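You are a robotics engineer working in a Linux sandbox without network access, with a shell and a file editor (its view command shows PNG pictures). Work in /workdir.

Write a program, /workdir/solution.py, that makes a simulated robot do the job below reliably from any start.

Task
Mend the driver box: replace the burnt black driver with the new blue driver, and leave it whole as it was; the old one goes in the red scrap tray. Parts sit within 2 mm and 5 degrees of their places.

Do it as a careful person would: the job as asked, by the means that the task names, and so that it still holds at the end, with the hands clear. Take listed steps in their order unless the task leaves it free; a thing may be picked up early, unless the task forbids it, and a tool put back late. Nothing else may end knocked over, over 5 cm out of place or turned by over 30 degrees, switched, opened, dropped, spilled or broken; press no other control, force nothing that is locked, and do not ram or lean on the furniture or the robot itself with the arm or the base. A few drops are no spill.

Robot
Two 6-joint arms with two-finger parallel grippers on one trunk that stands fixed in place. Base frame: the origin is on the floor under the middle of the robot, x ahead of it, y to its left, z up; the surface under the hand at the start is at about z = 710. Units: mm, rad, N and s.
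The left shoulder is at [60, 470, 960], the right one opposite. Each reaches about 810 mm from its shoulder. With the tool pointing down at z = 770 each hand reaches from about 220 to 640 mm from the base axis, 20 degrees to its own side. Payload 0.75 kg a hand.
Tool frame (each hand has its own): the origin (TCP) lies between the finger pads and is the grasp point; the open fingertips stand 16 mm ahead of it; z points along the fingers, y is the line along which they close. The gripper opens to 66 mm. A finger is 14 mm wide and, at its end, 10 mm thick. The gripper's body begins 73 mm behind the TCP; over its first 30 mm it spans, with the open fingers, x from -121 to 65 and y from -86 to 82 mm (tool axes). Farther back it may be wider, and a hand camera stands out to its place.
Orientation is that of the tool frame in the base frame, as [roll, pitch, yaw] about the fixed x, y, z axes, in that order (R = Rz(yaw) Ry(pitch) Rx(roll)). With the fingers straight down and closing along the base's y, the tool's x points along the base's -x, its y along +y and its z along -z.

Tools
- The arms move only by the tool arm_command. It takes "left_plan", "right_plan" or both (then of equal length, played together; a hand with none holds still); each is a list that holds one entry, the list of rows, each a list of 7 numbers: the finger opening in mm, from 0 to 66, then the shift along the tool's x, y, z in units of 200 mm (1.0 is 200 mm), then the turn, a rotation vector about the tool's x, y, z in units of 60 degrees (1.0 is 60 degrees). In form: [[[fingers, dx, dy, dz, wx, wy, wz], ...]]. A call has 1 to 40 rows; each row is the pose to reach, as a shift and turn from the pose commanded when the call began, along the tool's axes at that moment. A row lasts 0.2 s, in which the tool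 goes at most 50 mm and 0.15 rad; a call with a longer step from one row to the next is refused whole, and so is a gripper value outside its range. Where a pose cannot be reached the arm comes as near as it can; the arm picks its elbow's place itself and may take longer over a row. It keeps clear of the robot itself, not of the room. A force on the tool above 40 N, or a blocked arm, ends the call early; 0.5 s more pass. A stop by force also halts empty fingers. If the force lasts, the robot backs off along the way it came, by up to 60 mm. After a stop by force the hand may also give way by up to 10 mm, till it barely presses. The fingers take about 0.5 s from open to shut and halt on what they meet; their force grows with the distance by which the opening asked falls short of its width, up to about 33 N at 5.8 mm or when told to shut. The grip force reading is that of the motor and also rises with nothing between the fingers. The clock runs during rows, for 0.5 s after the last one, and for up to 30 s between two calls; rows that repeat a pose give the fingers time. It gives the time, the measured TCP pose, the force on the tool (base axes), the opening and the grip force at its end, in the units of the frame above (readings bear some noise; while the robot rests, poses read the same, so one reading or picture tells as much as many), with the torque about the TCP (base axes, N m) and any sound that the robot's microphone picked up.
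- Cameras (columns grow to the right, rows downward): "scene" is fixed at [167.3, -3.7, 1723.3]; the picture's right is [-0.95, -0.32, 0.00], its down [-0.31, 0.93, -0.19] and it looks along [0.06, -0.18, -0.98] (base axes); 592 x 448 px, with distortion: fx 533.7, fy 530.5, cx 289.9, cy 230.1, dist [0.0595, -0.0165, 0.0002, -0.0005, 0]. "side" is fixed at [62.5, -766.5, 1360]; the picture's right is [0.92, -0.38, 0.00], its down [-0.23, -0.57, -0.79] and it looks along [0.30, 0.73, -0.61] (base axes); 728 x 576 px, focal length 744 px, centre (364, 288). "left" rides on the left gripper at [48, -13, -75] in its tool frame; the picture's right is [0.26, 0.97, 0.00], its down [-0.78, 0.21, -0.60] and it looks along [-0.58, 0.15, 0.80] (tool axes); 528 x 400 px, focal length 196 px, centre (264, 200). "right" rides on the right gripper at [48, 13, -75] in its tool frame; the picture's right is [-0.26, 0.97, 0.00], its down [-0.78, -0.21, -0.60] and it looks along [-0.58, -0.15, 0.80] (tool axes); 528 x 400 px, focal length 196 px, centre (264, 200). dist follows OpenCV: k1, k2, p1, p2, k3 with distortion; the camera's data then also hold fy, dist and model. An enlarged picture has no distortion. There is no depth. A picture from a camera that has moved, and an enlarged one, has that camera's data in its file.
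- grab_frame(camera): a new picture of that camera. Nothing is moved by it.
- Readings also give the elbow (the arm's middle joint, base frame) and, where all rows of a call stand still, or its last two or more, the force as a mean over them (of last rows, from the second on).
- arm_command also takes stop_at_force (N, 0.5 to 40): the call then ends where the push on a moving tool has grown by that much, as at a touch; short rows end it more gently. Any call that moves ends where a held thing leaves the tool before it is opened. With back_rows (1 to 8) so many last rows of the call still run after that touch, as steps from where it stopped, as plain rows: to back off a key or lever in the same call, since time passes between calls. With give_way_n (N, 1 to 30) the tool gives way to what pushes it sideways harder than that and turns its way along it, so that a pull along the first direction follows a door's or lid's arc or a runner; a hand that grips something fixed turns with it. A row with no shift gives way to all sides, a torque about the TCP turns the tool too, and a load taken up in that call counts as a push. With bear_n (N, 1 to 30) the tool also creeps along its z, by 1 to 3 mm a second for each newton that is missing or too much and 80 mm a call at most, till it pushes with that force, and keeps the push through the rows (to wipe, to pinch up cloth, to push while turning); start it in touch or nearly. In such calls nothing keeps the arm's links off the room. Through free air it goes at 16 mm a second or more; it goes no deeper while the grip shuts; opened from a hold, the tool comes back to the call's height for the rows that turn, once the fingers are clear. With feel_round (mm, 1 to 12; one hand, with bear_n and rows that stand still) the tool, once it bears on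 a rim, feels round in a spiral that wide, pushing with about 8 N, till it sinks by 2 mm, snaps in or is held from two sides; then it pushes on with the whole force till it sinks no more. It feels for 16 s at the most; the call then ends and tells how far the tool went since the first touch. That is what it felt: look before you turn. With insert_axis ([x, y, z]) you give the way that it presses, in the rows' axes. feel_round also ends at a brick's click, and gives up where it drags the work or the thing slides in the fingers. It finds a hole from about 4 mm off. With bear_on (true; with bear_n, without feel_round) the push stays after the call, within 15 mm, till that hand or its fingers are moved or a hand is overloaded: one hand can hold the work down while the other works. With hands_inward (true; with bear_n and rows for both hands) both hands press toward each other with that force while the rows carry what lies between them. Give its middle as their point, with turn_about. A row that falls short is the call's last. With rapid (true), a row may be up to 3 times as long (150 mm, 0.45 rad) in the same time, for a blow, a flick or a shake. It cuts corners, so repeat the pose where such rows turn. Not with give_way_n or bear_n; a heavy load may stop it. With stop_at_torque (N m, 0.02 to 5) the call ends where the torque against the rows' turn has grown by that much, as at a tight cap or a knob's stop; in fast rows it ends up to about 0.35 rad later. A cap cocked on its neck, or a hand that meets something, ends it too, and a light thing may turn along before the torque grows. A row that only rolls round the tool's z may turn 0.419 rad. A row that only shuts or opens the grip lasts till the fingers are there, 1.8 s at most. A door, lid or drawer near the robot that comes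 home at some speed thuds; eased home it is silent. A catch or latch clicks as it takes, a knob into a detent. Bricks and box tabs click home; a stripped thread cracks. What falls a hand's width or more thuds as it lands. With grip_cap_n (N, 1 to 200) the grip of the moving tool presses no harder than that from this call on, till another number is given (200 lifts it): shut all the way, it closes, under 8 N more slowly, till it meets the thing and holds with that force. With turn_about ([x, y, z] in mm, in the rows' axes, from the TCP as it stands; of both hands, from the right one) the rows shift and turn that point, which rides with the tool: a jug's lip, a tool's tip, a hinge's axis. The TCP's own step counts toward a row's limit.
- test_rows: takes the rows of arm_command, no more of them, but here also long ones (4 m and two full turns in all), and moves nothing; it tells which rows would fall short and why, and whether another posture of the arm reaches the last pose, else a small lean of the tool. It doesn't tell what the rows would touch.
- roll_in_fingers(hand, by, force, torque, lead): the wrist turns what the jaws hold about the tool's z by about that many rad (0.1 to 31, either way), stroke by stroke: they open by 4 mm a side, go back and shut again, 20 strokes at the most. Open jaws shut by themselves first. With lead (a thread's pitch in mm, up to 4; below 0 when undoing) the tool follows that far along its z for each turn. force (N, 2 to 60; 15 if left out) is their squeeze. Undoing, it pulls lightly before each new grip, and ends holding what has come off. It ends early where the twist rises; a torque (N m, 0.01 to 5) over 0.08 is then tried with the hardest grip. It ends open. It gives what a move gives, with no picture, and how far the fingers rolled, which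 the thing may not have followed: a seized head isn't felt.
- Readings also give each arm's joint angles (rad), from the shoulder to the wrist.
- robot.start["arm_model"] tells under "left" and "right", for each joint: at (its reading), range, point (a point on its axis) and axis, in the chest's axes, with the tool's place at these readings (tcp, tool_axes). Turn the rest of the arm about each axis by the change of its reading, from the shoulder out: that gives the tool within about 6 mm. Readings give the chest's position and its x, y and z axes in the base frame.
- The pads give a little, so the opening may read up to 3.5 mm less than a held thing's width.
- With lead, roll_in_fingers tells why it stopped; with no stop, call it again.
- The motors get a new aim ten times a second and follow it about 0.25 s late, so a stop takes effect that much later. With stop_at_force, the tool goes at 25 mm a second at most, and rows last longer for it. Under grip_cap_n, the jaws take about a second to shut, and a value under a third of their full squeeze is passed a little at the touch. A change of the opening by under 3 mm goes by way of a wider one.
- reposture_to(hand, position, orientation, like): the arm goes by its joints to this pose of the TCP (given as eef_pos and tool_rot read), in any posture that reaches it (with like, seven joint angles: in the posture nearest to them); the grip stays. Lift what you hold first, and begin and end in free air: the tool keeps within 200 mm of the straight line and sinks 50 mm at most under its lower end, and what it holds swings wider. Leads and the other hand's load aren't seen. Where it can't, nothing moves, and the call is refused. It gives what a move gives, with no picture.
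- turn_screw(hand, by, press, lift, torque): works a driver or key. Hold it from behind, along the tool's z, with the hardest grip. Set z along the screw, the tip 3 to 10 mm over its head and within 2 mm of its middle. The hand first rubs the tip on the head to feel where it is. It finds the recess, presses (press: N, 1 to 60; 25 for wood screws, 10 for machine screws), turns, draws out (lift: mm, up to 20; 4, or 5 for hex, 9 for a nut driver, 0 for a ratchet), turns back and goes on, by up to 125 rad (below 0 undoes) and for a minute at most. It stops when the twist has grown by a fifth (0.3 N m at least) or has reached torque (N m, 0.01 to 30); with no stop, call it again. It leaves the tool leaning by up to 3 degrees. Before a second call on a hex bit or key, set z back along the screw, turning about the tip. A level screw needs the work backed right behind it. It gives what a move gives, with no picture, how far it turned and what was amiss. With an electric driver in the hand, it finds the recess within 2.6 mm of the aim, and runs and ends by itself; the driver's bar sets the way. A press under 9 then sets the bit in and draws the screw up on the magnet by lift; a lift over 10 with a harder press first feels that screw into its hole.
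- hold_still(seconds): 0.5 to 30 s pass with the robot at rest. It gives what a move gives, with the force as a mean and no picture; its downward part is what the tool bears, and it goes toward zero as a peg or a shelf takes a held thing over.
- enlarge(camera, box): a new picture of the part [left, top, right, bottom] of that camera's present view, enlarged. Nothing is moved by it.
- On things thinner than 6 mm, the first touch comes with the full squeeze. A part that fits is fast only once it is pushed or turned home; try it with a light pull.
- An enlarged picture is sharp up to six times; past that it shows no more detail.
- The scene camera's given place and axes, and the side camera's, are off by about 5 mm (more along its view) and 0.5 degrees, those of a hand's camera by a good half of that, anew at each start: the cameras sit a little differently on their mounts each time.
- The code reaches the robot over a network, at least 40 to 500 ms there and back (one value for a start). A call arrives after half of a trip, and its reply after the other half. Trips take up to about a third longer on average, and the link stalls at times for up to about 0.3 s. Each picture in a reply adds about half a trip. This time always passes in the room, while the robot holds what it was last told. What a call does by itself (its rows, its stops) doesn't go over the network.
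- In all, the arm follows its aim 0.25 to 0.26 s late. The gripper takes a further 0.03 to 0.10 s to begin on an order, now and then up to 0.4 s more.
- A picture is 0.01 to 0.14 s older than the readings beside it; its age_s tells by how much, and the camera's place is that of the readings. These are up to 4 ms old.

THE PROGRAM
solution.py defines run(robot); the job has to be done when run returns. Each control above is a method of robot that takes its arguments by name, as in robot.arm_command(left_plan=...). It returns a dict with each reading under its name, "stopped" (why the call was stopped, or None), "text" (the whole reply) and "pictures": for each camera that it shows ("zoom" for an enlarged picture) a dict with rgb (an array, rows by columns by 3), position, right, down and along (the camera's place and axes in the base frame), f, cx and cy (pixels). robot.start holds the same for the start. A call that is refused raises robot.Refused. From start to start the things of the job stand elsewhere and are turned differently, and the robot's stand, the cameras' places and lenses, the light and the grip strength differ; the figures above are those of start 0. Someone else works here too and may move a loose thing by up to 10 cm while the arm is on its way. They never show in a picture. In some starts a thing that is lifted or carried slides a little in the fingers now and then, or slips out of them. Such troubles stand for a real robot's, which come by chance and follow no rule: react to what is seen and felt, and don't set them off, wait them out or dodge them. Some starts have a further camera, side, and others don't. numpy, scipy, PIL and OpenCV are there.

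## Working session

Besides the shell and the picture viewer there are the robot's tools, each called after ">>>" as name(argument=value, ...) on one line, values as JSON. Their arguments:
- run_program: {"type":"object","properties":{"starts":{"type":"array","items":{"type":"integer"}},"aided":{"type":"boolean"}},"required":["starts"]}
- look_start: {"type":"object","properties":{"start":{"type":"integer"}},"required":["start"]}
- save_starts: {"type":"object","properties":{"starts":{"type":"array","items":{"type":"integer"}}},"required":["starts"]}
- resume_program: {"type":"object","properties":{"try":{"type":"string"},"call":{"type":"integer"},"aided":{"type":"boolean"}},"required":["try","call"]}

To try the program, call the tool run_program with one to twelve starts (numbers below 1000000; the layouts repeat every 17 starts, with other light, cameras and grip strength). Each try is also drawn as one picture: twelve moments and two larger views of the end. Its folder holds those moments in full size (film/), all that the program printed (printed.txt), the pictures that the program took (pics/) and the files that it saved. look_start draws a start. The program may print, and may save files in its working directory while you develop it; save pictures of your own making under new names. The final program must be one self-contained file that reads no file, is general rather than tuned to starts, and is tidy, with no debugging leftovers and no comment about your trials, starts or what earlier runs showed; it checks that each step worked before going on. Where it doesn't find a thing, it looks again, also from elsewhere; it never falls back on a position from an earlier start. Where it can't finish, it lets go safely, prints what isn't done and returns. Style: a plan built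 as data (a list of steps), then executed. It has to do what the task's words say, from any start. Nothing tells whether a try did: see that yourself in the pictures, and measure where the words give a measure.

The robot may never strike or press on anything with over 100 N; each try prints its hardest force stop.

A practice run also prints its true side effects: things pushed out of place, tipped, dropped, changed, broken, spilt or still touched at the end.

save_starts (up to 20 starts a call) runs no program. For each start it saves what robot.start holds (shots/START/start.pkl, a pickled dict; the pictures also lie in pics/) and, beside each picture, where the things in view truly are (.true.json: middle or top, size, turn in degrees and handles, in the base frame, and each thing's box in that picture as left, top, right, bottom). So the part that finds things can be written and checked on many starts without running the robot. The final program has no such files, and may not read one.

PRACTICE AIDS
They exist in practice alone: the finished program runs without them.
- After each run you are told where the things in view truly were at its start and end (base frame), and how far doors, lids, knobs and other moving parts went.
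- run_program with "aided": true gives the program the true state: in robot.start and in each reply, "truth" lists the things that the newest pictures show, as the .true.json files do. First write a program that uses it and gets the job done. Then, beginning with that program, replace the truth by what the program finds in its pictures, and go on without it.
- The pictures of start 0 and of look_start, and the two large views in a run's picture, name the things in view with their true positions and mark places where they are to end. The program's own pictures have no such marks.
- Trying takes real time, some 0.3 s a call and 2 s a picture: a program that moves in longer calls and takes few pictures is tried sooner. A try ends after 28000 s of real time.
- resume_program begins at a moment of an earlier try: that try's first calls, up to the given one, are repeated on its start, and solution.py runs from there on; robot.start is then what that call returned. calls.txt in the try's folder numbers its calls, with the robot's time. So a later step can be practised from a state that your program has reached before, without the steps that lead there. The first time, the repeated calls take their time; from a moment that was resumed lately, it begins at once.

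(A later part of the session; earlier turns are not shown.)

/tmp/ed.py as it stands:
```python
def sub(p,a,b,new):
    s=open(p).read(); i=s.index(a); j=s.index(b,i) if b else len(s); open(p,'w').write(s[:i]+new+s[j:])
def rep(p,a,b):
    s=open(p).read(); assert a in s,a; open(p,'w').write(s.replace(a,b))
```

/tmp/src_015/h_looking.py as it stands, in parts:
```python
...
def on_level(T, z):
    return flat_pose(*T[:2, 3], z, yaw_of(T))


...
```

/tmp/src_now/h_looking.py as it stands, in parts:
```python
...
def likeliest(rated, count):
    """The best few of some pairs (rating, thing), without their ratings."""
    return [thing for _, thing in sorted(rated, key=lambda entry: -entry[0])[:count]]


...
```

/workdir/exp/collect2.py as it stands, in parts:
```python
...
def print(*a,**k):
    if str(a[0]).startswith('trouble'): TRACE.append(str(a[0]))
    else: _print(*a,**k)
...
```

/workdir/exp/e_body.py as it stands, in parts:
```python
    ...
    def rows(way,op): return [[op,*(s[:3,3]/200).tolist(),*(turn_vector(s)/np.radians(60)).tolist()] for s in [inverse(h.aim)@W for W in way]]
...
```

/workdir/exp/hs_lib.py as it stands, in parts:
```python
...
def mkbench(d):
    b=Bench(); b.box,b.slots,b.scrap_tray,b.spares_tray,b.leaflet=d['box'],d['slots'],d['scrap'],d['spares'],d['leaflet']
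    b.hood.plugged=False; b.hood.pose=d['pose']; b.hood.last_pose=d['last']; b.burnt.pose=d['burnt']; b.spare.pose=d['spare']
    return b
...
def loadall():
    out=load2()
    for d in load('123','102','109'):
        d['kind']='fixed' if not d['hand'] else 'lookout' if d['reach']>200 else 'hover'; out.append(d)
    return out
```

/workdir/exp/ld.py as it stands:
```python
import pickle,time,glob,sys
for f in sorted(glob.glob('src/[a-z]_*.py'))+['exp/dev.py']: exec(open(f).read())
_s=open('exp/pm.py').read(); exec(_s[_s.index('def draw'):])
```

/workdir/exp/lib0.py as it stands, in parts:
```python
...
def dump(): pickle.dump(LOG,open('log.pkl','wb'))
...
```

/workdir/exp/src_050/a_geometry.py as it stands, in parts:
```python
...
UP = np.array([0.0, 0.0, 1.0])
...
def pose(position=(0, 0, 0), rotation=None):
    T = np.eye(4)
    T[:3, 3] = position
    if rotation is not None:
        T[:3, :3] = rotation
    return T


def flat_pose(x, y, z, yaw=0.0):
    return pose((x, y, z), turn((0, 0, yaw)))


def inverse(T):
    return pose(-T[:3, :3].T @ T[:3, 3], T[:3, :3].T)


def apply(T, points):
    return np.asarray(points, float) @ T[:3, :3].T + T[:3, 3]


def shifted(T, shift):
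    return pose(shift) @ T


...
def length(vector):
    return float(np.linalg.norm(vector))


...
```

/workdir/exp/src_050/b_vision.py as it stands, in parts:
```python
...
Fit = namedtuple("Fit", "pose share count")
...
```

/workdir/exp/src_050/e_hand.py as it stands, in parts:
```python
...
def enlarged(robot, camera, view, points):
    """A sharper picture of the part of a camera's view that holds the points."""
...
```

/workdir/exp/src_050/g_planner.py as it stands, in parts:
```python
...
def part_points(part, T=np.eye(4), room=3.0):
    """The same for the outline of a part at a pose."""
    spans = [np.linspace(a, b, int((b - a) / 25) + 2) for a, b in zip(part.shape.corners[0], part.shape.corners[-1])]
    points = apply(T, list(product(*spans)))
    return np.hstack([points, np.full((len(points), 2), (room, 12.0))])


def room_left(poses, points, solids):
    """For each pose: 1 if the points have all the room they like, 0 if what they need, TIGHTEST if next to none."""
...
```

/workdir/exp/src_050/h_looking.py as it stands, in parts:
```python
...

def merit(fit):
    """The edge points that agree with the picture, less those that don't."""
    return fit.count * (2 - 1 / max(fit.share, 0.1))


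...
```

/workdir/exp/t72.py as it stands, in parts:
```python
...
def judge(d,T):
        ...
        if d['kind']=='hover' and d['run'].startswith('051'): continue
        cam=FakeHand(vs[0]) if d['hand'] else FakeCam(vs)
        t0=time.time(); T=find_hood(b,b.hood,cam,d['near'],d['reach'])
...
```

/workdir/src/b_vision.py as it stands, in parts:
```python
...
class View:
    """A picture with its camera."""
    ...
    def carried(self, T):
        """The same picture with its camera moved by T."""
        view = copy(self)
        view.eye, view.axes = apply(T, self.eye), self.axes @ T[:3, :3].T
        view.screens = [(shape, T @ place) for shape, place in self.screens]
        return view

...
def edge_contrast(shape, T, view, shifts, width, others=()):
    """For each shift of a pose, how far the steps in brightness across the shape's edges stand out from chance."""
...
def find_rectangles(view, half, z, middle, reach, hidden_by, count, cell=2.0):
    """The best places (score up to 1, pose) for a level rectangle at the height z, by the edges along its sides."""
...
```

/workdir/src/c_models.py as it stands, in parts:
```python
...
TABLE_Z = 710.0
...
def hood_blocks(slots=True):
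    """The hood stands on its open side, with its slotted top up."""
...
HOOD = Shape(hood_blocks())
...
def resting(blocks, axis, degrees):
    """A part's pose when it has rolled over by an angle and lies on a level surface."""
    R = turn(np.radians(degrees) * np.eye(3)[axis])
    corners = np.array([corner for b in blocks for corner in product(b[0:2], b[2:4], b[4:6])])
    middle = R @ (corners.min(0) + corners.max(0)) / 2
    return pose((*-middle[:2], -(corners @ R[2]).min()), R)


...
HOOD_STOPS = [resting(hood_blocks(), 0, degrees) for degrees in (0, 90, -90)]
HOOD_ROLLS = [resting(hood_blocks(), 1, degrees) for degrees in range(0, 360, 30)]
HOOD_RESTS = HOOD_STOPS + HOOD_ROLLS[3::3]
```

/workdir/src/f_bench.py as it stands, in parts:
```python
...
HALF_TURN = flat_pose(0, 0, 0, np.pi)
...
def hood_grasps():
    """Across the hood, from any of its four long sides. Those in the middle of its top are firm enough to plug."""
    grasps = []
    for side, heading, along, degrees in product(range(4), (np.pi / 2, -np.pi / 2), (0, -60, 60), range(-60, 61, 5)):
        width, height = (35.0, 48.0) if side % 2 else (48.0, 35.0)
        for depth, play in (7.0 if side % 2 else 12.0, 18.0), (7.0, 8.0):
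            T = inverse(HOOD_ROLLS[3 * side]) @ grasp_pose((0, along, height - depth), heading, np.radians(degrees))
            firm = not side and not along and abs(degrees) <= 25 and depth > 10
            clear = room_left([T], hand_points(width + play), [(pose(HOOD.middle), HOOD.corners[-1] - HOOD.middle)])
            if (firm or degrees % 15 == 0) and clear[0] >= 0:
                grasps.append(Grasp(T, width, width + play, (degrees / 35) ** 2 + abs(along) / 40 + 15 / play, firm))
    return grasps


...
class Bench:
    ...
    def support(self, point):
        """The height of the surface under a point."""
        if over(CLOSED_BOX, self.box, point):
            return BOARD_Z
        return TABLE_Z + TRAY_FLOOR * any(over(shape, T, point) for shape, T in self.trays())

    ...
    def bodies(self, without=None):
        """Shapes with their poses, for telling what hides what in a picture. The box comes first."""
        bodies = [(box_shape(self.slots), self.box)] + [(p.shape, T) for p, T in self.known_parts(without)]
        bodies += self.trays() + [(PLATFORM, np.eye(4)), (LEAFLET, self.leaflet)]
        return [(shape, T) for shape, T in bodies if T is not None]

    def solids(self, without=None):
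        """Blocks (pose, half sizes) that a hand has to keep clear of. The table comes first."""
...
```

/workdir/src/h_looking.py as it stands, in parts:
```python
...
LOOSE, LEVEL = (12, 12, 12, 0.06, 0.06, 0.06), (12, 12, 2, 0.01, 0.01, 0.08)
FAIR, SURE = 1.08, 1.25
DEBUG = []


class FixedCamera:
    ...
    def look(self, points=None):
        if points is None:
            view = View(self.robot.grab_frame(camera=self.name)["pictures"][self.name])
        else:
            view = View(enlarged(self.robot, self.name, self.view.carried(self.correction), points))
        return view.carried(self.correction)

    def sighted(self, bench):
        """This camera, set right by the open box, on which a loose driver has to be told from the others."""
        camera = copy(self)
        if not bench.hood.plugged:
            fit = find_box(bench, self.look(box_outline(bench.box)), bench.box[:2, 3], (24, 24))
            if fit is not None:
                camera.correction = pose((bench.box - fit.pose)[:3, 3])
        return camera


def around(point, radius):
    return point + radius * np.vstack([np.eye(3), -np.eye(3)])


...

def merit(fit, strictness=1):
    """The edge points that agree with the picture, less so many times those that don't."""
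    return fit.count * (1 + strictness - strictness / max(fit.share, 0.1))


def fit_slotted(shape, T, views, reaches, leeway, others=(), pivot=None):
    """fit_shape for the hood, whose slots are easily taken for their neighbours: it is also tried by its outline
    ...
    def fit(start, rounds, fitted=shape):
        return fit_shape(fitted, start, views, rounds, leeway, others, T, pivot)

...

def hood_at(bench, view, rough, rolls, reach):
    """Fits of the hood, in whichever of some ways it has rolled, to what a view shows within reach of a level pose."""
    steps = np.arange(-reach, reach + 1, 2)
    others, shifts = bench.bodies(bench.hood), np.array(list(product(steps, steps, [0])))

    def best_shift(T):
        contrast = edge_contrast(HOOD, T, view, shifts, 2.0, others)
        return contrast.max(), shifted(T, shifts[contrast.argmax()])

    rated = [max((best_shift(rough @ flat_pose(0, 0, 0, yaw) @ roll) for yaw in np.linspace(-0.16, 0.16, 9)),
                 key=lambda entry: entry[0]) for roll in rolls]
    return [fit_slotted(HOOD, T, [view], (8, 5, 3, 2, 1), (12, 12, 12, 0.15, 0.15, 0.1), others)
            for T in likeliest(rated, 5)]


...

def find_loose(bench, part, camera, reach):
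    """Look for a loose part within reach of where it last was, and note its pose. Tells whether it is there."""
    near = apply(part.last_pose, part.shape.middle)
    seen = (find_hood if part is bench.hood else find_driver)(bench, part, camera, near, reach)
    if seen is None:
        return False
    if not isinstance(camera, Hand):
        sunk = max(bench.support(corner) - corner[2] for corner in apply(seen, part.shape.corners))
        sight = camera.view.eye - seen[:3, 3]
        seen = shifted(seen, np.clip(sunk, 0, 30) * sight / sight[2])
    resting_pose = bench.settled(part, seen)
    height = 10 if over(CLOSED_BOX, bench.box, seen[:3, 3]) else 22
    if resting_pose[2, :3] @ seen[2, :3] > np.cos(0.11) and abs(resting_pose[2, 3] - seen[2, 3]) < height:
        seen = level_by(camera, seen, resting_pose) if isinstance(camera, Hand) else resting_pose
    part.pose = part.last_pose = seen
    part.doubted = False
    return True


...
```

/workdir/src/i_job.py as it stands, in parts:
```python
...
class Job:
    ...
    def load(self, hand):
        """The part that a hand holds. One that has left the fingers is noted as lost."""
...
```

```bash
cd /workdir && sleep 200; cat > exp/t74.py <<'EOF'
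import sys
A=sys.argv[:]; sys.argv[1:]=['src']; __name__='x'; exec(open('exp/t72.py').read())
F={}
for p in 0,1: F.update(pickle.load(open('exp/fits%d.pkl'%p,'rb')))
D=[d for d in loadall() if d['kind']!='hover' and (d['run'],d['n'],d['cam']) in F]
def feats(d,b,f):
    T=f[0]; lean=np.degrees(np.arccos(min(1,max(r[2,:3]@T[2,:3] for r in b.hood.rests))))
    low=min(c[2]-b.support(c) for c in apply(T,HOOD.corners)); low2=apply(T,HOOD.corners)[:,2].min()-TABLE_Z
    return lean,low,low2
def desc(d,b,f): return '%.2f %d lean%.0f low%.0f '%(f[1],f[2],*feats(d,b,f)[::2])+' '.join(judge(d,f[0]))
if A[1:]==['list']:
  for d in D:
    r=F[(d['run'],d['n'],d['cam'])]; b=mkbench(d); cr=lambda f:merit(Fit(*f),1.5)
    good=[x for x in r['fits'] if judge(d,x[3][0])[0]=='ok']; bad=[x for x in r['fits'] if judge(d,x[3][0])[0]!='ok']
    t=max(r['true'],key=cr); g=max(good,key=lambda x:cr(x[3]),default=None); w=max(bad,key=lambda x:cr(x[3]))
    if g is None or cr(g[3])<1.3*cr(w[3]) or g[3][1]<.7:
        print(d['run'][-3:],d['n'],d['cam'],'t%d'%d['truth']['white slotted hood']['tilt'],'TRUE %.2f %d'%t[1:],'| GOOD',g and (g[0],g[1],g[2] is None,'%.2f %d'%g[3][1:]),'| WRONG',w[:2],desc(d,b,w[3]))
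  print(len(D))
EOF
python exp/t74.py list; tail -n1 /tmp/a.txt /tmp/b.txt
```

```text
100 0 side t180 TRUE 0.90 760 | GOOD (0, 6, False, '0.90 760') | WRONG (0, 0) 0.88 664 lean15 low-42 BAD e6 tilt15 dy1 z-33 side0
100 0 left t180 TRUE 0.52 102 | GOOD (0, 6, True, '0.78 160') | WRONG (1, 2) 0.92 122 lean30 low3 BAD e11 tilt60 dy1 z17 side1
101 0 side t180 TRUE 0.66 566 | GOOD (0, 6, True, '0.67 572') | WRONG (0, 2) 0.75 113 lean26 low-37 BAD e8 tilt69 dy8 z-4 side1
103 0 scene t69 TRUE 0.91 102 | GOOD (0, 3, True, '0.88 74') | WRONG (0, 8) 0.85 77 lean27 low4 BAD e3 tilt117 dy3 z-7 side-1
103 0 right t69 TRUE 0.99 127 | GOOD (1, 3, True, '0.99 128') | WRONG (0, 8) 0.99 131 lean27 low-2 BAD e5 tilt115 dy0 z-0 side-1
103 1 right t90 TRUE 0.68 122 | GOOD None | WRONG (1, 8) 0.82 71 lean34 low1 BAD e29 tilt124 dy2 z9 side-1
103 2 side t0 TRUE 0.97 701 | GOOD (0, 0, False, '0.97 703') | WRONG (0, 1) 0.93 762 lean16 low-11 BAD e5 tilt16 dy0 z-2 side0
104 0 scene t180 TRUE 0.94 312 | GOOD None | WRONG (0, 7) 0.92 22 lean30 low1 BAD e57 tilt150 dy0 z12 side-1
105 0 scene t180 TRUE 0.76 599 | GOOD (0, 6, False, '0.68 542') | WRONG (0, 2) 0.78 130 lean19 low-12 BAD e6 tilt72 dy3 z7 side1
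105 0 left t180 TRUE 0.96 132 | GOOD (0, 6, False, '0.96 132') | WRONG (1, 2) 0.99 163 lean29 low-10 BAD e5 tilt61 dy0 z5 side1
107 1 scene t180 TRUE 0.88 533 | GOOD (0, 6, True, '0.79 512') | WRONG (0, 1) 0.85 458 lean18 low-58 BAD e7 tilt18 dy1 z-42 side0
107 1 side t180 TRUE 0.69 691 | GOOD (0, 6, False, '0.69 692') | WRONG (0, 0) 0.60 513 lean2 low-45 BAD e10 tilt2 dy1 z-42 side0
107 1 right t180 TRUE 0.83 282 | GOOD None | WRONG (0, 1) 0.72 56 lean30 low-3 BAD e374 tilt30 dy77 z10 side-1
108 0 side t180 TRUE 0.70 353 | GOOD (0, 6, False, '0.65 327') | WRONG (1, 3) 0.66 39 lean0 low-1 BAD e618 tilt90 dy12 z6 side1
108 0 left t180 TRUE 0.91 42 | GOOD (0, 6, True, '0.93 38') | WRONG (0, 5) 0.71 87 lean32 low0 BAD e2 tilt148 dy2 z13 side-1
112 2 scene t180 TRUE 0.79 665 | GOOD (0, 6, False, '0.80 666') | WRONG (0, 7) 0.83 608 lean17 low-9 BAD e6 tilt163 dy0 z-2 side0
115 0 side t165 TRUE 0.76 721 | GOOD (0, 6, False, '0.47 338') | WRONG (0, 3) 0.90 131 lean6 low-14 BAD e8 tilt89 dy1 z-20 side1
115 0 right t165 TRUE 0.83 414 | GOOD (1, 6, True, '0.60 273') | WRONG (1, 9) 0.98 100 lean3 low1 BAD e7 tilt87 dy0 z-13 side-1
116 1 side t90 TRUE 0.64 317 | GOOD (0, 9, False, '0.63 313') | WRONG (0, 10) 0.86 116 lean18 low-11 BAD e6 tilt72 dy1 z-4 side1
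116 1 left t90 TRUE 0.73 36 | GOOD (0, 9, True, '0.74 35') | WRONG (0, 10) 0.82 89 lean32 low-15 BAD e11 tilt60 dy6 z4 side1
102 39 scene t180 TRUE 0.80 521 | GOOD (1, 6, False, '0.80 533') | WRONG (1, 0) 0.86 476 lean3 low-25 BAD e7 tilt3 dy1 z-20 side0
109 40 scene t90 TRUE 0.99 93 | GOOD (0, 3, False, '0.99 93') | WRONG (0, 8) 0.97 124 lean19 low-6 BAD e8 tilt109 dy1 z-0 side-1
109 50 side t90 TRUE 0.81 298 | GOOD None | WRONG (0, 3) 0.67 36 lean3 low-3 BAD e208 tilt90 dy3 z1 side1
123 117 side t90 TRUE 0.65 217 | GOOD (0, 9, True, '0.65 215') | WRONG (0, 10) 0.77 177 lean21 low-89 BAD e10 tilt69 dy0 z-84 side1
123 127 right t90 TRUE 1.00 66 | GOOD (0, 9, False, '0.94 67') | WRONG (0, 10) 0.95 130 lean22 low-17 BAD e18 tilt68 dy0 z-12 side1
123 168 scene t90 TRUE 0.83 108 | GOOD (0, 9, True, '0.97 123') | WRONG (0, 4) 0.84 133 lean17 low-51 BAD e7 tilt107 dy0 z-46 side-1
66
==> /tmp/a.txt <==
70 22

==> /tmp/b.txt <==
67 17
```

```bash
cd /workdir && cat >> exp/t74.py <<'EOF'
else:
  X=[]
  for d in D:
    r=F[(d['run'],d['n'],d['cam'])]; b=mkbench(d); S=b.solids(b.hood)[2:]; pts=part_points(b.hood,room=0.); rows=[]
    for ci,ri,c,f in r['fits']:
        lean,low,low2=feats(d,b,f); rows.append((ci,ri,-9 if c is None else c,f[1],f[2],lean,low2,12*room_left([f[0]],pts,S)[0],judge(d,f[0])[0]=='ok'))
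    X.append(np.array(rows,float))
  pickle.dump((X,[(d['run'][-3:],d['n'],d['cam'],d['truth']['white slotted hood']['tilt']) for d in D]),open('/tmp/X.pkl','wb'))
EOF
python exp/t74.py; cat > exp/t75.py <<'EOF'
import pickle,numpy as np,itertools
X,N=pickle.load(open('/tmp/X.pkl','rb'))
def ramp(v,a,b): return np.clip((v-a)/(b-a),0,1)
def ev(k=1.,free=.15,near=.5,a=(6,14),s=(14,28),thr=20,use='all',minshare=.6,v=False):
    ok=bad=none=0
    for x,n in zip(X,N):
        ci,ri,c,sh,ct,lean,low,gap,good=x.T
        m=ct*(1+k-k/np.maximum(sh,.1)); w=ramp(lean,*a); sc=m*(1-w+w*np.where(gap<9,near,free))*(1-ramp(-low,*s))*(sh>minshare)
        if use=='shift': sc=sc*(c>-9)
        if use=='rest': sc=sc*(ri%3==0)
        if use=='restshift': sc=sc*(ri%3==0)*(c>-9)
        if use=='restraw': sc=sc*(c==-9)
        if use=='first': sc=sc*(ci==0)
        i=sc.argmax()
        if sc[i]<thr: none+=1; r='none'
        elif good[i]: ok+=1; r='ok'
        else: bad+=1; r='bad'
        if v and (r!='ok' or sc[i]<60): print(n,r,'%.0f'%sc[i],x[i].round(2))
    return ok,bad,none
np.set_printoptions(suppress=True,linewidth=200)
if __name__=='__main__':
    for k in 1,1.5:
      for free,near in (1,1),(.5,.5),(.3,.3),(.15,.5),(.15,.3): print(k,free,near,[ev(k,free,near,use=u) for u in('all','shift','rest','restshift','restraw','first')])
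    ev(1,.3,.3,v=True)
EOF
python exp/t75.py
```

```text
1 1 1 [(54, 11, 2), (54, 11, 2), (59, 5, 3), (58, 5, 4), (51, 8, 8), (53, 12, 2)]
1 0.5 0.5 [(59, 5, 3), (59, 5, 3), (59, 5, 3), (58, 5, 4), (50, 9, 8), (58, 6, 3)]
1 0.3 0.3 [(59, 5, 3), (59, 5, 3), (58, 6, 3), (58, 5, 4), (48, 11, 8), (60, 4, 3)]
1 0.15 0.5 [(59, 5, 3), (59, 5, 3), (59, 5, 3), (58, 5, 4), (50, 9, 8), (59, 5, 3)]
1 0.15 0.3 [(59, 5, 3), (59, 5, 3), (58, 6, 3), (58, 5, 4), (48, 11, 8), (60, 4, 3)]
1.5 1 1 [(50, 15, 2), (49, 16, 2), (59, 5, 3), (58, 4, 5), (46, 13, 8), (49, 15, 3)]
1.5 0.5 0.5 [(57, 7, 3), (57, 7, 3), (59, 5, 3), (58, 4, 5), (46, 13, 8), (57, 6, 4)]
1.5 0.3 0.3 [(58, 6, 3), (58, 5, 4), (58, 6, 3), (58, 4, 5), (45, 14, 8), (58, 3, 6)]
1.5 0.15 0.5 [(57, 7, 3), (57, 7, 3), (59, 5, 3), (58, 4, 5), (46, 13, 8), (57, 5, 5)]
1.5 0.15 0.3 [(58, 6, 3), (58, 5, 4), (58, 6, 3), (58, 4, 5), (45, 14, 8), (58, 3, 6)]
('103', 0, 'scene', 69) ok 38 [  0.     3.     3.2    0.8   72.     6.05 -18.11  -4.16   1.  ]
('103', 0, 'right', 69) bad 45 [ 0.    3.   -9.    0.86 54.    6.03  9.64 -4.02  0.  ]
('103', 1, 'right', 90) bad 29 [ 0.    6.    3.15  0.61 80.    0.76 -2.73 -1.85  0.  ]
('104', 0, 'scene', 180) none 6 [ 0.    7.    2.95  0.92 22.   30.42  1.14  2.84  0.  ]
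('107', 1, 'right', 180) none 10 [ 0.    1.    1.59  0.72 56.   30.3  -2.63 12.    0.  ]
('108', 0, 'left', 180) ok 35 [ 0.    6.   -9.    0.93 38.    1.36 -2.87 -7.96  1.  ]
('115', 0, 'side', 165) bad 111 [  0.     3.     8.88   0.9  131.     6.39 -14.15  -4.23   0.  ]
('115', 0, 'right', 165) bad 98 [  1.     9.     9.89   0.98 100.     2.76   0.8   -4.5    0.  ]
('116', 1, 'left', 90) bad 32 [  1.     9.    -9.     0.77  46.     2.96  -5.01 -17.67   0.  ]
('109', 50, 'side', 90) none 18 [ 0.    3.    2.03  0.67 36.    2.51 -2.86 -0.98  0.  ]
('123', 210, 'side', 90) ok 51 [  0.     8.     9.07   0.61 222.    10.2   -7.69   5.45   1.  ]
```

```bash
cd /workdir && python - <<'EOF'
exec(open('exp/ed.py').read())
p='src/h_looking.py'
rep(p,'''def merit(fit, strictness=1):
    """The edge points that agree with the picture, less so many times those that don't."""
    return fit.count * (1 + strictness - strictness / max(fit.share, 0.1))
''','''def merit(fit):
    """The edge points that agree with the picture, less those that don't."""
    return fit.count * (2 - 1 / max(fit.share, 0.1))
''')
sub(p,"def hood_at(","def find_loose(",'''def hood_at(bench, view, rough, ways, reach):
    """Fits of the hood to what a view shows within reach of a level pose, lying in each of the first four of some
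    ways and in the likeliest of the others."""
    steps = np.arange(-reach, reach + 1, 2)
    others, shifts = bench.bodies(bench.hood), np.array(list(product(steps, steps, [0])))

    def best_shift(T):
        contrast = edge_contrast(HOOD, T, view, shifts, 2.0, others)
        return contrast.max(), shifted(T, shifts[contrast.argmax()])

    rated = [max((best_shift(rough @ flat_pose(0, 0, 0, yaw) @ way) for yaw in np.linspace(-0.12, 0.12, 5)),
                 key=lambda entry: entry[0]) for way in ways]
    return [fit_slotted(HOOD, T, [view], (8, 5, 3, 2, 1), (12, 12, 12, 0.15, 0.15, 0.1), others)
            for T in likeliest(rated[:4], 4) + likeliest(rated[4:], 3)]


def hood_merit(fit):
    """Seen from one side, the hood's outline also fits poses that lean or reach into the table, which count less."""
    lean = np.arccos(min(1.0, np.abs(fit.pose[2, :3]).max()))
    sunk = TABLE_Z - apply(fit.pose, HOOD.corners)[:, 2].min()
    return merit(fit) * (1 - 0.6 * ramp(lean, 0.1, 0.25)) * (1 - ramp(sunk, 14, 28))


def find_hood(bench, hood, camera, near, reach):
    """The pose of the loose hood; of its two likenesses the one nearer to the last."""
    view, others, last = camera.look(), bench.bodies(hood), hood.last_pose

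    def close_view(point):
        return view if isinstance(camera, Hand) else camera.look(around(point, 135))

    best = fit_slotted(HOOD, last, [close_view(near)], (12, 8, 5, 3, 2, 1), LOOSE, others)
    if hood.missing or best.share < 0.7 or best.count < 50:
        tops = [(score, on_level(T, TABLE_Z)) for width, height in ((48, 35), (35, 48))
                for score, T in find_rectangles(view, (width / 2, 85), TABLE_Z + height, near, reach, others, 3)]
        below = flat_pose(*near[:2], bench.support(near), np.arctan2(-last[0, 1], last[1, 1]))
        guesses = [(T, HOOD_LIES, 16) for T in likeliest(tops, 4)] + [(below, [inverse(below) @ last], 50)]
        guesses += [(T, HOOD_LIES, 24) for T in (below, bench.box) if length(near[:2] - T[:2, 3]) < reach]
        for rough, ways, within in guesses:
            fits = hood_at(bench, close_view(rough[:3, 3] + 40 * UP), rough, ways, within)
            best = max([best] + [fit for fit in fits if fit.share > 0.6 and hood_merit(fit) > 45], key=hood_merit)
            if hood_merit(best) > 150:
                break
    DEBUG.append(best)
    if best.share < 0.6 or best.count < 40 or hood.missing and hood_merit(best) < 45:
        return None
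    return best.pose if np.diag(best.pose.T @ last)[:2] @ (0.3, 1) > 0 else best.pose @ HALF_TURN


''')
p='src/c_models.py'
rep(p,'''HOOD_ROLLS = [resting(hood_blocks(), 1, degrees) for degrees in range(0, 360, 30)]
HOOD_RESTS = HOOD_STOPS + HOOD_ROLLS[3::3]
''','''HOOD_ROLLS = [resting(hood_blocks(), 1, degrees) for degrees in range(0, 360, 90)]
HOOD_RESTS = HOOD_STOPS + HOOD_ROLLS[1:]
HOOD_LIES = HOOD_ROLLS + [resting(hood_blocks(), 1, degrees) for degrees in range(0, 360, 30) if degrees % 90]
HOOD_LIES += [resting(hood_blocks(), 0, degrees) for degrees in (-167, -13, 13, 167)]
''')
rep('src/f_bench.py',"HOOD_ROLLS[3 * side]","HOOD_ROLLS[side]")
rep('exp/t72.py',"        cam=FakeHand","        b.hood.doubted=d['kind']!='hover'\n        cam=FakeHand")
EOF
grep -n HOOD_ROLLS src/*.py
(nohup python exp/t72.py src 0 2 fixed,lookout,hover > /tmp/a.txt 2>&1 &) ; (nohup python exp/t72.py src 1 2 fixed,lookout,hover > /tmp/b.txt 2>&1 &) ; sleep 570; wc -l /tmp/a.txt /tmp/b.txt
```

```text
src/c_models.py:146:HOOD_ROLLS = [resting(hood_blocks(), 1, degrees) for degrees in range(0, 360, 90)]
src/c_models.py:147:HOOD_RESTS = HOOD_STOPS + HOOD_ROLLS[1:]
src/c_models.py:148:HOOD_LIES = HOOD_ROLLS + [resting(hood_blocks(), 1, degrees) for degrees in range(0, 360, 30) if degrees % 90]
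src/f_bench.py:43:            T = inverse(HOOD_ROLLS[side]) @ grasp_pose((0, along, height - depth), heading, np.radians(degrees))
  30 /tmp/a.txt
  23 /tmp/b.txt
  53 total
```

```bash
for i in $(seq 57); do pgrep -f t72.py >/dev/null || break; sleep 10; done; wc -l /tmp/a.txt /tmp/b.txt; cat /tmp/a.txt /tmp/b.txt | grep -v " ok "
```

```text
  62 /tmp/a.txt
  58 /tmp/b.txt
 120 total
108 0 left lookout t180 NONE  42s 0.29 89
109 50 side fixed t90 NONE  45s 0.11 72
123 191 left hover t90 BAD e31 tilt88 dy1 z-5 side-1 1s 0.75 81
103 0 scene fixed t69 NONE  50s 0.05 27
103 0 right lookout t69 BAD e5 tilt115 dy0 z-0 side-1 46s 0.99 131
103 1 right lookout t90 NONE  44s 0.48 30
104 0 scene fixed t180 BAD e110 tilt178 dy4 z1 side0 33s 1.00 64
116 1 left lookout t90 NONE  46s 0.19 59
```

```bash
cd /workdir && python - <<'EOF'
exec(open('exp/ed.py').read())
p='src/h_looking.py'
rep(p,"    DEBUG.append(best)\n","")
rep(p,"DEBUG = []\n","")
rep(p,"(1 - 0.6 * ramp(lean","(1 - 0.5 * ramp(lean")
rep(p,"hood_merit(fit) > 45","hood_merit(fit) > 40")
rep(p,"hood_merit(best) < 45","hood_merit(best) < 40")
sub(p,"        if points is None:\n            view = View(self.robot.grab","    def sighted",'''        if points is None:
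            picture = self.robot.grab_frame(camera=self.name)["pictures"][self.name]
        else:
            picture = enlarged(self.robot, self.name, self.view.carried(self.correction), points)
        return View(picture).carried(self.correction)

''')
EOF
sed -n 1,30p src/h_looking.py; grep -n "def tint" -A14 src/b_vision.py; ./mk.sh "INJECT={'cramp':'C'}; STEPS=(0,1,2,5,6)"
```

```text
# ---------------------------------------------------------------- finding the things

ALL_ROUND = np.radians(np.arange(-180, 180, 6))
WHOLE_BENCH = (460, 0), (290, 430)
LOOSE, LEVEL = (12, 12, 12, 0.06, 0.06, 0.06), (12, 12, 2, 0.01, 0.01, 0.08)
FAIR, SURE = 1.08, 1.25


class FixedCamera:
    def __init__(self, robot, name):
        self.robot, self.name = robot, name
        self.view = View(robot.start["pictures"][name])
        self.correction = np.eye(4)

    def look(self, points=None):
        if points is None:
            picture = self.robot.grab_frame(camera=self.name)["pictures"][self.name]
        else:
            picture = enlarged(self.robot, self.name, self.view.carried(self.correction), points)
        return View(picture).carried(self.correction)

    def sighted(self, bench):
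        """This camera, set right by the open box, on which a loose driver has to be told from the others."""
        camera = copy(self)
        if not bench.hood.plugged:
            fit = find_box(bench, self.look(box_outline(bench.box)), bench.box[:2, 3], (24, 24))
            if fit is not None:
                camera.correction = pose((bench.box - fit.pose)[:3, 3])
        return camera

48:    def tint(self, colour):
49-        """How much (0 to 1) of a colour each pixel has. DARK stands for grey that is darker than its surroundings."""
50-        shares = colour_shares(self.rgb)
51-        if colour != DARK:
52-            return shares[..., colour]
53-        light = (cv2.GaussianBlur(self.rgb.max(-1), (0, 0), 0.7) + 4.0) * (1 + 0.6 * shares[..., GREEN])
54-        depth = (TABLE_Z - self.eye[2]) / min(self.rays(self.size / 2)[2], -0.3)
55-        scale = np.clip(0.5 * depth / self.focal[0], 0.04, 1)
56-        coarse = cv2.resize(np.minimum(light, 255), None, fx=scale, fy=scale, interpolation=cv2.INTER_AREA)
57-        around = cv2.resize(cv2.medianBlur(coarse.astype(np.uint8), 31), light.shape[::-1])
58-        return ramp(light / around, 0.68, 0.48) * (1 - shares.max(-1))
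59-
60-    def unhidden(self, bodies=(), above=-np.inf, colours=()):
61-        """1 for each pixel that shows neither the camera's own fingers nor what the bodies have above a height or
62-        in one of the colours."""
2311 solution.py
```

>>> run_program(starts=[117,118,119,121,122,124,125,126], aided=true)

```text
start 117: the program ran to its end; ended at 412 s after 135 calls; force stops 0; side effects: none; picture: runs/052_start117/film.png
truly, at the start (base frame, mm): blue driver middle [355.0, -3.0, 768.0], turned -90.0 degrees; blue driver middle [355.0, -41.0, 768.0], turned -90.0 degrees; blue driver middle [460.0, 126.0, 722.0], turned -84.0 degrees; blue driver middle [355.0, -117.0, 768.0], turned -90.0 degrees; white slotted hood middle [355.0, -60.0, 770.0], turned -90.0 degrees; burnt black driver middle [355.0, -79.0, 768.0], turned -90.0 degrees; red scrap tray top [305.0, -260.0, 714.0], turned -90.0 degrees; green spares tray middle [305.0, 130.0, 714.0], turned -90.0 degrees; red scrap tray middle [305.0, -260.0, 722.0], turned -90.0 degrees; stepper driver box middle [355.0, -60.0, 736.0], turned -90.0 degrees; leaflet middle [607.0, 49.0, 843.0], turned -93.0 degrees
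truly, at the end (base frame, mm): blue driver middle [355.0, -3.0, 768.0], turned -90.0 degrees; blue driver middle [355.0, -41.0, 768.0], turned -90.0 degrees; blue driver middle [460.0, 126.0, 722.0], turned -84.0 degrees; blue driver middle [355.0, -117.0, 768.0], turned -90.0 degrees; white slotted hood middle [355.0, -60.0, 770.0], turned -90.0 degrees; burnt black driver middle [355.0, -79.0, 768.0], turned -90.0 degrees; red scrap tray top [305.0, -260.0, 714.0], turned -90.0 degrees; red scrap tray middle [305.0, -260.0, 722.0], turned -90.0 degrees; green spares tray middle [305.0, 130.0, 714.0], turned -90.0 degrees; stepper driver box middle [355.0, -60.0, 736.0], turned -90.0 degrees
trouble: the hood slipped out of the fingers
trouble: the hood is not where it was
calls 135 pics 62 robot time 412.0 real 780 cpu 150

start 118: the program ran to its end; ended at 471 s after 145 calls; force stops 0; side effects: none; picture: runs/052_start118/film.png
truly, at the start (base frame, mm): blue driver middle [305.0, -3.0, 768.0], turned -90.0 degrees; blue driver middle [305.0, -41.0, 768.0], turned -90.0 degrees; blue driver middle [338.0, 117.0, 722.0], turned -21.0 degrees; blue driver middle [305.0, -117.0, 768.0], turned -90.0 degrees; white slotted hood middle [305.0, -60.0, 770.0], turned -90.0 degrees; burnt black driver middle [305.0, -79.0, 768.0], turned -90.0 degrees; red scrap tray top [255.0, -260.0, 714.0], turned -90.0 degrees; green spares tray middle [255.0, 130.0, 714.0], turned -90.0 degrees; stepper driver box middle [305.0, -60.0, 736.0], turned -90.0 degrees; red scrap tray middle [255.0, -260.0, 722.0], turned -90.0 degrees; leaflet middle [595.0, 6.0, 843.0], turned -87.0 degrees
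truly, at the end (base frame, mm): blue driver middle [305.0, -3.0, 768.0], turned -90.0 degrees; blue driver middle [305.0, -41.0, 768.0], turned -90.0 degrees; blue driver middle [338.0, 117.0, 722.0], turned -21.0 degrees; blue driver middle [305.0, -117.0, 768.0], turned -90.0 degrees; white slotted hood middle [305.0, -60.0, 770.0], turned -90.0 degrees; burnt black driver middle [305.0, -79.0, 768.0], turned -90.0 degrees; red scrap tray top [255.0, -260.0, 714.0], turned -90.0 degrees; red scrap tray middle [255.0, -260.0, 722.0], turned -90.0 degrees; green spares tray middle [255.0, 130.0, 714.0], turned -90.0 degrees; stepper driver box middle [305.0, -60.0, 736.0], turned -90.0 degrees
trouble: the hood slipped out of the fingers
trouble: the hood is not where it was
calls 145 pics 67 robot time 470.7 real 857 cpu 172

start 119: the program ran to its end; ended at 2184 s after 352 calls; force stops 1, the hardest at 42 N; side effects: none; picture: runs/052_start119/film.png
truly, at the start (base frame, mm): blue driver middle [305.0, -3.0, 768.0], turned -90.0 degrees; blue driver middle [305.0, -41.0, 768.0], turned -90.0 degrees; blue driver middle [299.0, 138.0, 726.0], turned -18.0 degrees; blue driver middle [305.0, -117.0, 768.0], turned -90.0 degrees; white slotted hood middle [305.0, -60.0, 770.0], turned -90.0 degrees; burnt black driver middle [305.0, -79.0, 768.0], turned -90.0 degrees; red scrap tray top [255.0, -260.0, 714.0], turned -90.0 degrees; leaflet middle [590.0, -185.0, 843.0], turned -75.0 degrees; red scrap tray middle [255.0, -260.0, 722.0], turned -90.0 degrees; stepper driver box middle [305.0, -60.0, 736.0], turned -90.0 degrees; green spares tray middle [267.0, 122.0, 714.0], turned -114.0 degrees
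truly, at the end (base frame, mm): blue driver middle [305.0, -3.0, 768.0], turned -90.0 degrees; blue driver middle [305.0, -41.0, 768.0], turned -90.0 degrees; blue driver middle [299.0, 138.0, 726.0], turned -18.0 degrees; blue driver middle [305.0, -117.0, 768.0], turned -90.0 degrees; white slotted hood middle [429.0, 106.0, 795.0], turned -134.0 degrees; burnt black driver middle [305.0, -79.0, 768.0], turned -90.0 degrees; red scrap tray top [255.0, -260.0, 714.0], turned -90.0 degrees; red scrap tray middle [255.0, -260.0, 722.0], turned -90.0 degrees; leaflet middle [590.0, -185.0, 843.0], turned -75.0 degrees; stepper driver box middle [305.0, -60.0, 736.0], turned -90.0 degrees; green spares tray middle [267.0, 122.0, 714.0], turned -114.0 degrees
trouble: the hood slipped out of the fingers
trouble: the hood is not where it was
trouble: the left hand has no free way
trouble: the left hand has no free way
trouble: the left hand has no free way
trouble: the hood is not where it was
trouble: the left arm stopped: stopped in row 10 (left hand): the force on the tool passed its limit at 42 N (the readings are from after the stop); the commanded pose is now the measured one
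trouble: the hood is not where it was
trouble: the hood is nowhere to be seen
trouble: the hood is not where it was
not done: take the hood off and set it down; find the burnt driver; put the hood back; move the hands clear
calls 352 pics 225 robot time 2184.0 real 3909 cpu 1778

start 121: the program ran to its end; ended at 235 s after 98 calls; force stops 0; side effects: none; picture: runs/052_start121/film.png
truly, at the start (base frame, mm): blue driver middle [355.0, 47.0, 768.0], turned -90.0 degrees; blue driver middle [355.0, 9.0, 768.0], turned -90.0 degrees; blue driver middle [481.0, -77.0, 722.0], turned 46.0 degrees; blue driver middle [355.0, -67.0, 768.0], turned -90.0 degrees; white slotted hood middle [355.0, -10.0, 770.0], turned -90.0 degrees; burnt black driver middle [355.0, -29.0, 768.0], turned -90.0 degrees; red scrap tray top [305.0, -210.0, 714.0], turned -90.0 degrees; red scrap tray middle [305.0, -210.0, 722.0], turned -90.0 degrees; stepper driver box middle [355.0, -10.0, 736.0], turned -90.0 degrees; leaflet middle [660.0, -89.0, 843.0], turned -92.0 degrees; green spares tray middle [305.0, 180.0, 714.0], turned -90.0 degrees
truly, at the end (base frame, mm): blue driver middle [355.0, 47.0, 768.0], turned -90.0 degrees; blue driver middle [355.0, 9.0, 768.0], turned -90.0 degrees; blue driver middle [481.0, -77.0, 722.0], turned 46.0 degrees; blue driver middle [355.0, -67.0, 768.0], turned -90.0 degrees; white slotted hood middle [355.0, -10.0, 770.0], turned -90.0 degrees; burnt black driver middle [355.0, -29.0, 768.0], turned -90.0 degrees; red scrap tray top [305.0, -210.0, 714.0], turned -90.0 degrees; red scrap tray middle [305.0, -210.0, 722.0], turned -90.0 degrees; green spares tray middle [305.0, 180.0, 714.0], turned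 -90.0 degrees; stepper driver box middle [355.0, -10.0, 736.0], turned -90.0 degrees
trouble: the right arm stopped: stopped in row 5 (right hand): the held thing left the tool; the commanded pose is now the measured one
trouble: the hood slipped out of the fingers
calls 98 pics 43 robot time 234.7 real 395 cpu 61

start 122: the program ran to its end; ended at 963 s after 291 calls; force stops 1, the hardest at 40 N; side effects: none; picture: runs/052_start122/film.png
truly, at the start (base frame, mm): blue driver middle [305.0, 97.0, 768.0], turned -90.0 degrees; blue driver middle [305.0, 59.0, 768.0], turned -90.0 degrees; blue driver middle [430.0, 165.0, 722.0], turned 66.0 degrees; blue driver middle [305.0, -17.0, 768.0], turned -90.0 degrees; white slotted hood middle [305.0, 40.0, 770.0], turned -90.0 degrees; burnt black driver middle [305.0, 21.0, 768.0], turned -90.0 degrees; red scrap tray top [255.0, -160.0, 714.0], turned -90.0 degrees; stepper driver box middle [305.0, 40.0, 736.0], turned -90.0 degrees; red scrap tray middle [255.0, -160.0, 722.0], turned -90.0 degrees; green spares tray middle [255.0, 230.0, 714.0], turned -90.0 degrees; leaflet middle [597.0, 36.0, 843.0], turned -83.0 degrees
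truly, at the end (base frame, mm): blue driver middle [305.0, 97.0, 768.0], turned -90.0 degrees; blue driver middle [305.0, 59.0, 768.0], turned -90.0 degrees; blue driver middle [430.0, 165.0, 722.0], turned 66.0 degrees; blue driver middle [305.0, -17.0, 768.0], turned -90.0 degrees; white slotted hood middle [305.0, 40.0, 770.0], turned -90.0 degrees; burnt black driver middle [305.0, 21.0, 768.0], turned -90.0 degrees; red scrap tray top [255.0, -160.0, 714.0], turned -90.0 degrees; green spares tray middle [255.0, 230.0, 714.0], turned -90.0 degrees; red scrap tray middle [255.0, -160.0, 722.0], turned -90.0 degrees; stepper driver box middle [305.0, 40.0, 736.0], turned -90.0 degrees
trouble: the hood slipped out of the fingers
trouble: the left arm stopped: stopped in row 36 (left hand): the held thing left the tool; the commanded pose is now the measured one
trouble: the hood slipped out of the fingers
trouble: the left arm stopped: stopped in row 10 (left hand): the force on the tool passed its limit at 40 N (the readings are from after the stop); the commanded pose is now the measured one
trouble: the left arm stopped: cannot reach that far
trouble: the left arm stopped: stopped in row 8 (left hand): the held thing left the tool; the commanded pose is now the measured one
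trouble: the hood slipped out of the fingers
trouble: the hood is not where it was
calls 291 pics 139 robot time 963.2 real 1675 cpu 500

start 124: the program ran to its end; ended at 463 s after 161 calls; force stops 0; side effects: none; picture: runs/052_start124/film.png
truly, at the start (base frame, mm): blue driver middle [405.0, -3.0, 768.0], turned -90.0 degrees; blue driver middle [405.0, -41.0, 768.0], turned -90.0 degrees; blue driver middle [448.0, 95.0, 722.0], turned 3.0 degrees; blue driver middle [405.0, -117.0, 768.0], turned -90.0 degrees; white slotted hood middle [405.0, -60.0, 770.0], turned -90.0 degrees; burnt black driver middle [405.0, -79.0, 768.0], turned -90.0 degrees; red scrap tray top [355.0, -260.0, 714.0], turned -90.0 degrees; red scrap tray middle [355.0, -260.0, 722.0], turned -90.0 degrees; green spares tray middle [355.0, 130.0, 714.0], turned -90.0 degrees; stepper driver box middle [405.0, -60.0, 736.0], turned -90.0 degrees; leaflet middle [710.0, -147.0, 843.0], turned -86.0 degrees
truly, at the end (base frame, mm): blue driver middle [405.0, -3.0, 768.0], turned -90.0 degrees; blue driver middle [405.0, -41.0, 768.0], turned -90.0 degrees; blue driver middle [448.0, 95.0, 722.0], turned 3.0 degrees; blue driver middle [405.0, -117.0, 768.0], turned -90.0 degrees; white slotted hood middle [405.0, -60.0, 770.0], turned -90.0 degrees; burnt black driver middle [405.0, -79.0, 768.0], turned -90.0 degrees; red scrap tray top [355.0, -260.0, 714.0], turned -90.0 degrees; red scrap tray middle [355.0, -260.0, 722.0], turned -90.0 degrees; green spares tray middle [355.0, 130.0, 714.0], turned -90.0 degrees; stepper driver box middle [405.0, -60.0, 736.0], turned -90.0 degrees
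trouble: the hood slipped out of the fingers
trouble: the right hand has no free way
calls 161 pics 72 robot time 463.3 real 951 cpu 220

start 125: the program ran to its end; ended at 2325 s after 364 calls; force stops 2, the hardest at 45 N; side effects: db hood on the floor; picture: runs/052_start125/film.png
truly, at the start (base frame, mm): blue driver middle [455.0, 97.0, 768.0], turned -90.0 degrees; blue driver middle [455.0, 59.0, 768.0], turned -90.0 degrees; blue driver middle [548.0, 242.0, 718.0], turned 2.0 degrees; blue driver middle [455.0, -17.0, 768.0], turned -90.0 degrees; white slotted hood middle [455.0, 40.0, 770.0], turned -90.0 degrees; burnt black driver middle [455.0, 21.0, 768.0], turned -90.0 degrees; red scrap tray top [405.0, -160.0, 714.0], turned -90.0 degrees; red scrap tray middle [405.0, -160.0, 722.0], turned -90.0 degrees; green spares tray middle [479.0, 246.0, 714.0], turned -70.0 degrees; stepper driver box middle [455.0, 40.0, 736.0], turned -90.0 degrees
truly, at the end (base frame, mm): blue driver middle [454.0, 97.0, 768.0], turned -90.0 degrees; blue driver middle [455.0, 59.0, 768.0], turned -90.0 degrees; blue driver middle [548.0, 242.0, 718.0], turned 2.0 degrees; blue driver middle [455.0, -17.0, 768.0], turned -90.0 degrees; white slotted hood middle [162.0, 233.0, 17.0], turned 140.0 degrees; burnt black driver middle [455.0, 21.0, 768.0], turned -90.0 degrees; red scrap tray top [405.0, -160.0, 714.0], turned -90.0 degrees; red scrap tray middle [405.0, -160.0, 722.0], turned -90.0 degrees; green spares tray middle [479.0, 246.0, 714.0], turned -70.0 degrees
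trouble: the hood slipped out of the fingers
trouble: the left arm stopped: stopped in row 10 (left hand): the force on the tool passed its limit at 45 N (the readings are from after the stop); the commanded pose is now the measured one
trouble: the left arm stopped: stopped in row 25 (left hand): the force on the tool passed its limit at 44 N (the readings are from after the stop); the commanded pose is now the measured one
trouble: the hood is not where it was
trouble: the hood is not where it was
trouble: the hood is not where it was
trouble: the hood is not where it was
trouble: the hood is not where it was
trouble: the hood is not where it was
not done: take the hood off and set it down; find the burnt driver; put the hood back; move the hands clear
calls 364 pics 243 robot time 2324.8 real 3953 cpu 1806

start 126: the program ran to its end; ended at 658 s after 187 calls; force stops 0; side effects: none; picture: runs/052_start126/film.png
truly, at the start (base frame, mm): blue driver middle [405.0, -3.0, 768.0], turned -90.0 degrees; blue driver middle [405.0, -41.0, 768.0], turned -90.0 degrees; blue driver middle [491.0, -83.0, 722.0], turned 146.0 degrees; blue driver middle [405.0, -117.0, 768.0], turned -90.0 degrees; white slotted hood middle [405.0, -60.0, 770.0], turned -90.0 degrees; burnt black driver middle [405.0, -79.0, 768.0], turned -90.0 degrees; red scrap tray top [355.0, -260.0, 714.0], turned -90.0 degrees; stepper driver box middle [405.0, -60.0, 736.0], turned -90.0 degrees; green spares tray middle [355.0, 130.0, 714.0], turned -90.0 degrees; red scrap tray middle [355.0, -260.0, 722.0], turned -90.0 degrees; leaflet middle [631.0, -68.0, 843.0], turned -89.0 degrees
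truly, at the end (base frame, mm): blue driver middle [405.0, -3.0, 768.0], turned -90.0 degrees; blue driver middle [405.0, -41.0, 768.0], turned -90.0 degrees; blue driver middle [491.0, -83.0, 722.0], turned 146.0 degrees; blue driver middle [405.0, -117.0, 768.0], turned -90.0 degrees; white slotted hood middle [460.0, 21.0, 752.0], turned -85.0 degrees; burnt black driver middle [405.0, -79.0, 768.0], turned -90.0 degrees; red scrap tray top [355.0, -260.0, 714.0], turned -90.0 degrees; red scrap tray middle [355.0, -260.0, 722.0], turned -90.0 degrees; green spares tray middle [355.0, 130.0, 714.0], turned -90.0 degrees; stepper driver box middle [405.0, -60.0, 736.0], turned -90.0 degrees
trouble: the hood slipped out of the fingers
trouble: the hood is not where it was
trouble: no hand can carry the hood from where it is
trouble: no hand can carry the hood from where it is
trouble: no hand can carry the hood from where it is
trouble: no hand can carry the hood from where it is
trouble: no hand can carry the hood from where it is
trouble: no hand can carry the hood from where it is
trouble: no hand can carry the hood from where it is
not done: take the hood off and set it down; find the burnt driver; put the hood back; move the hands clear
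calls 187 pics 117 robot time 657.8 real 1265 cpu 347
```

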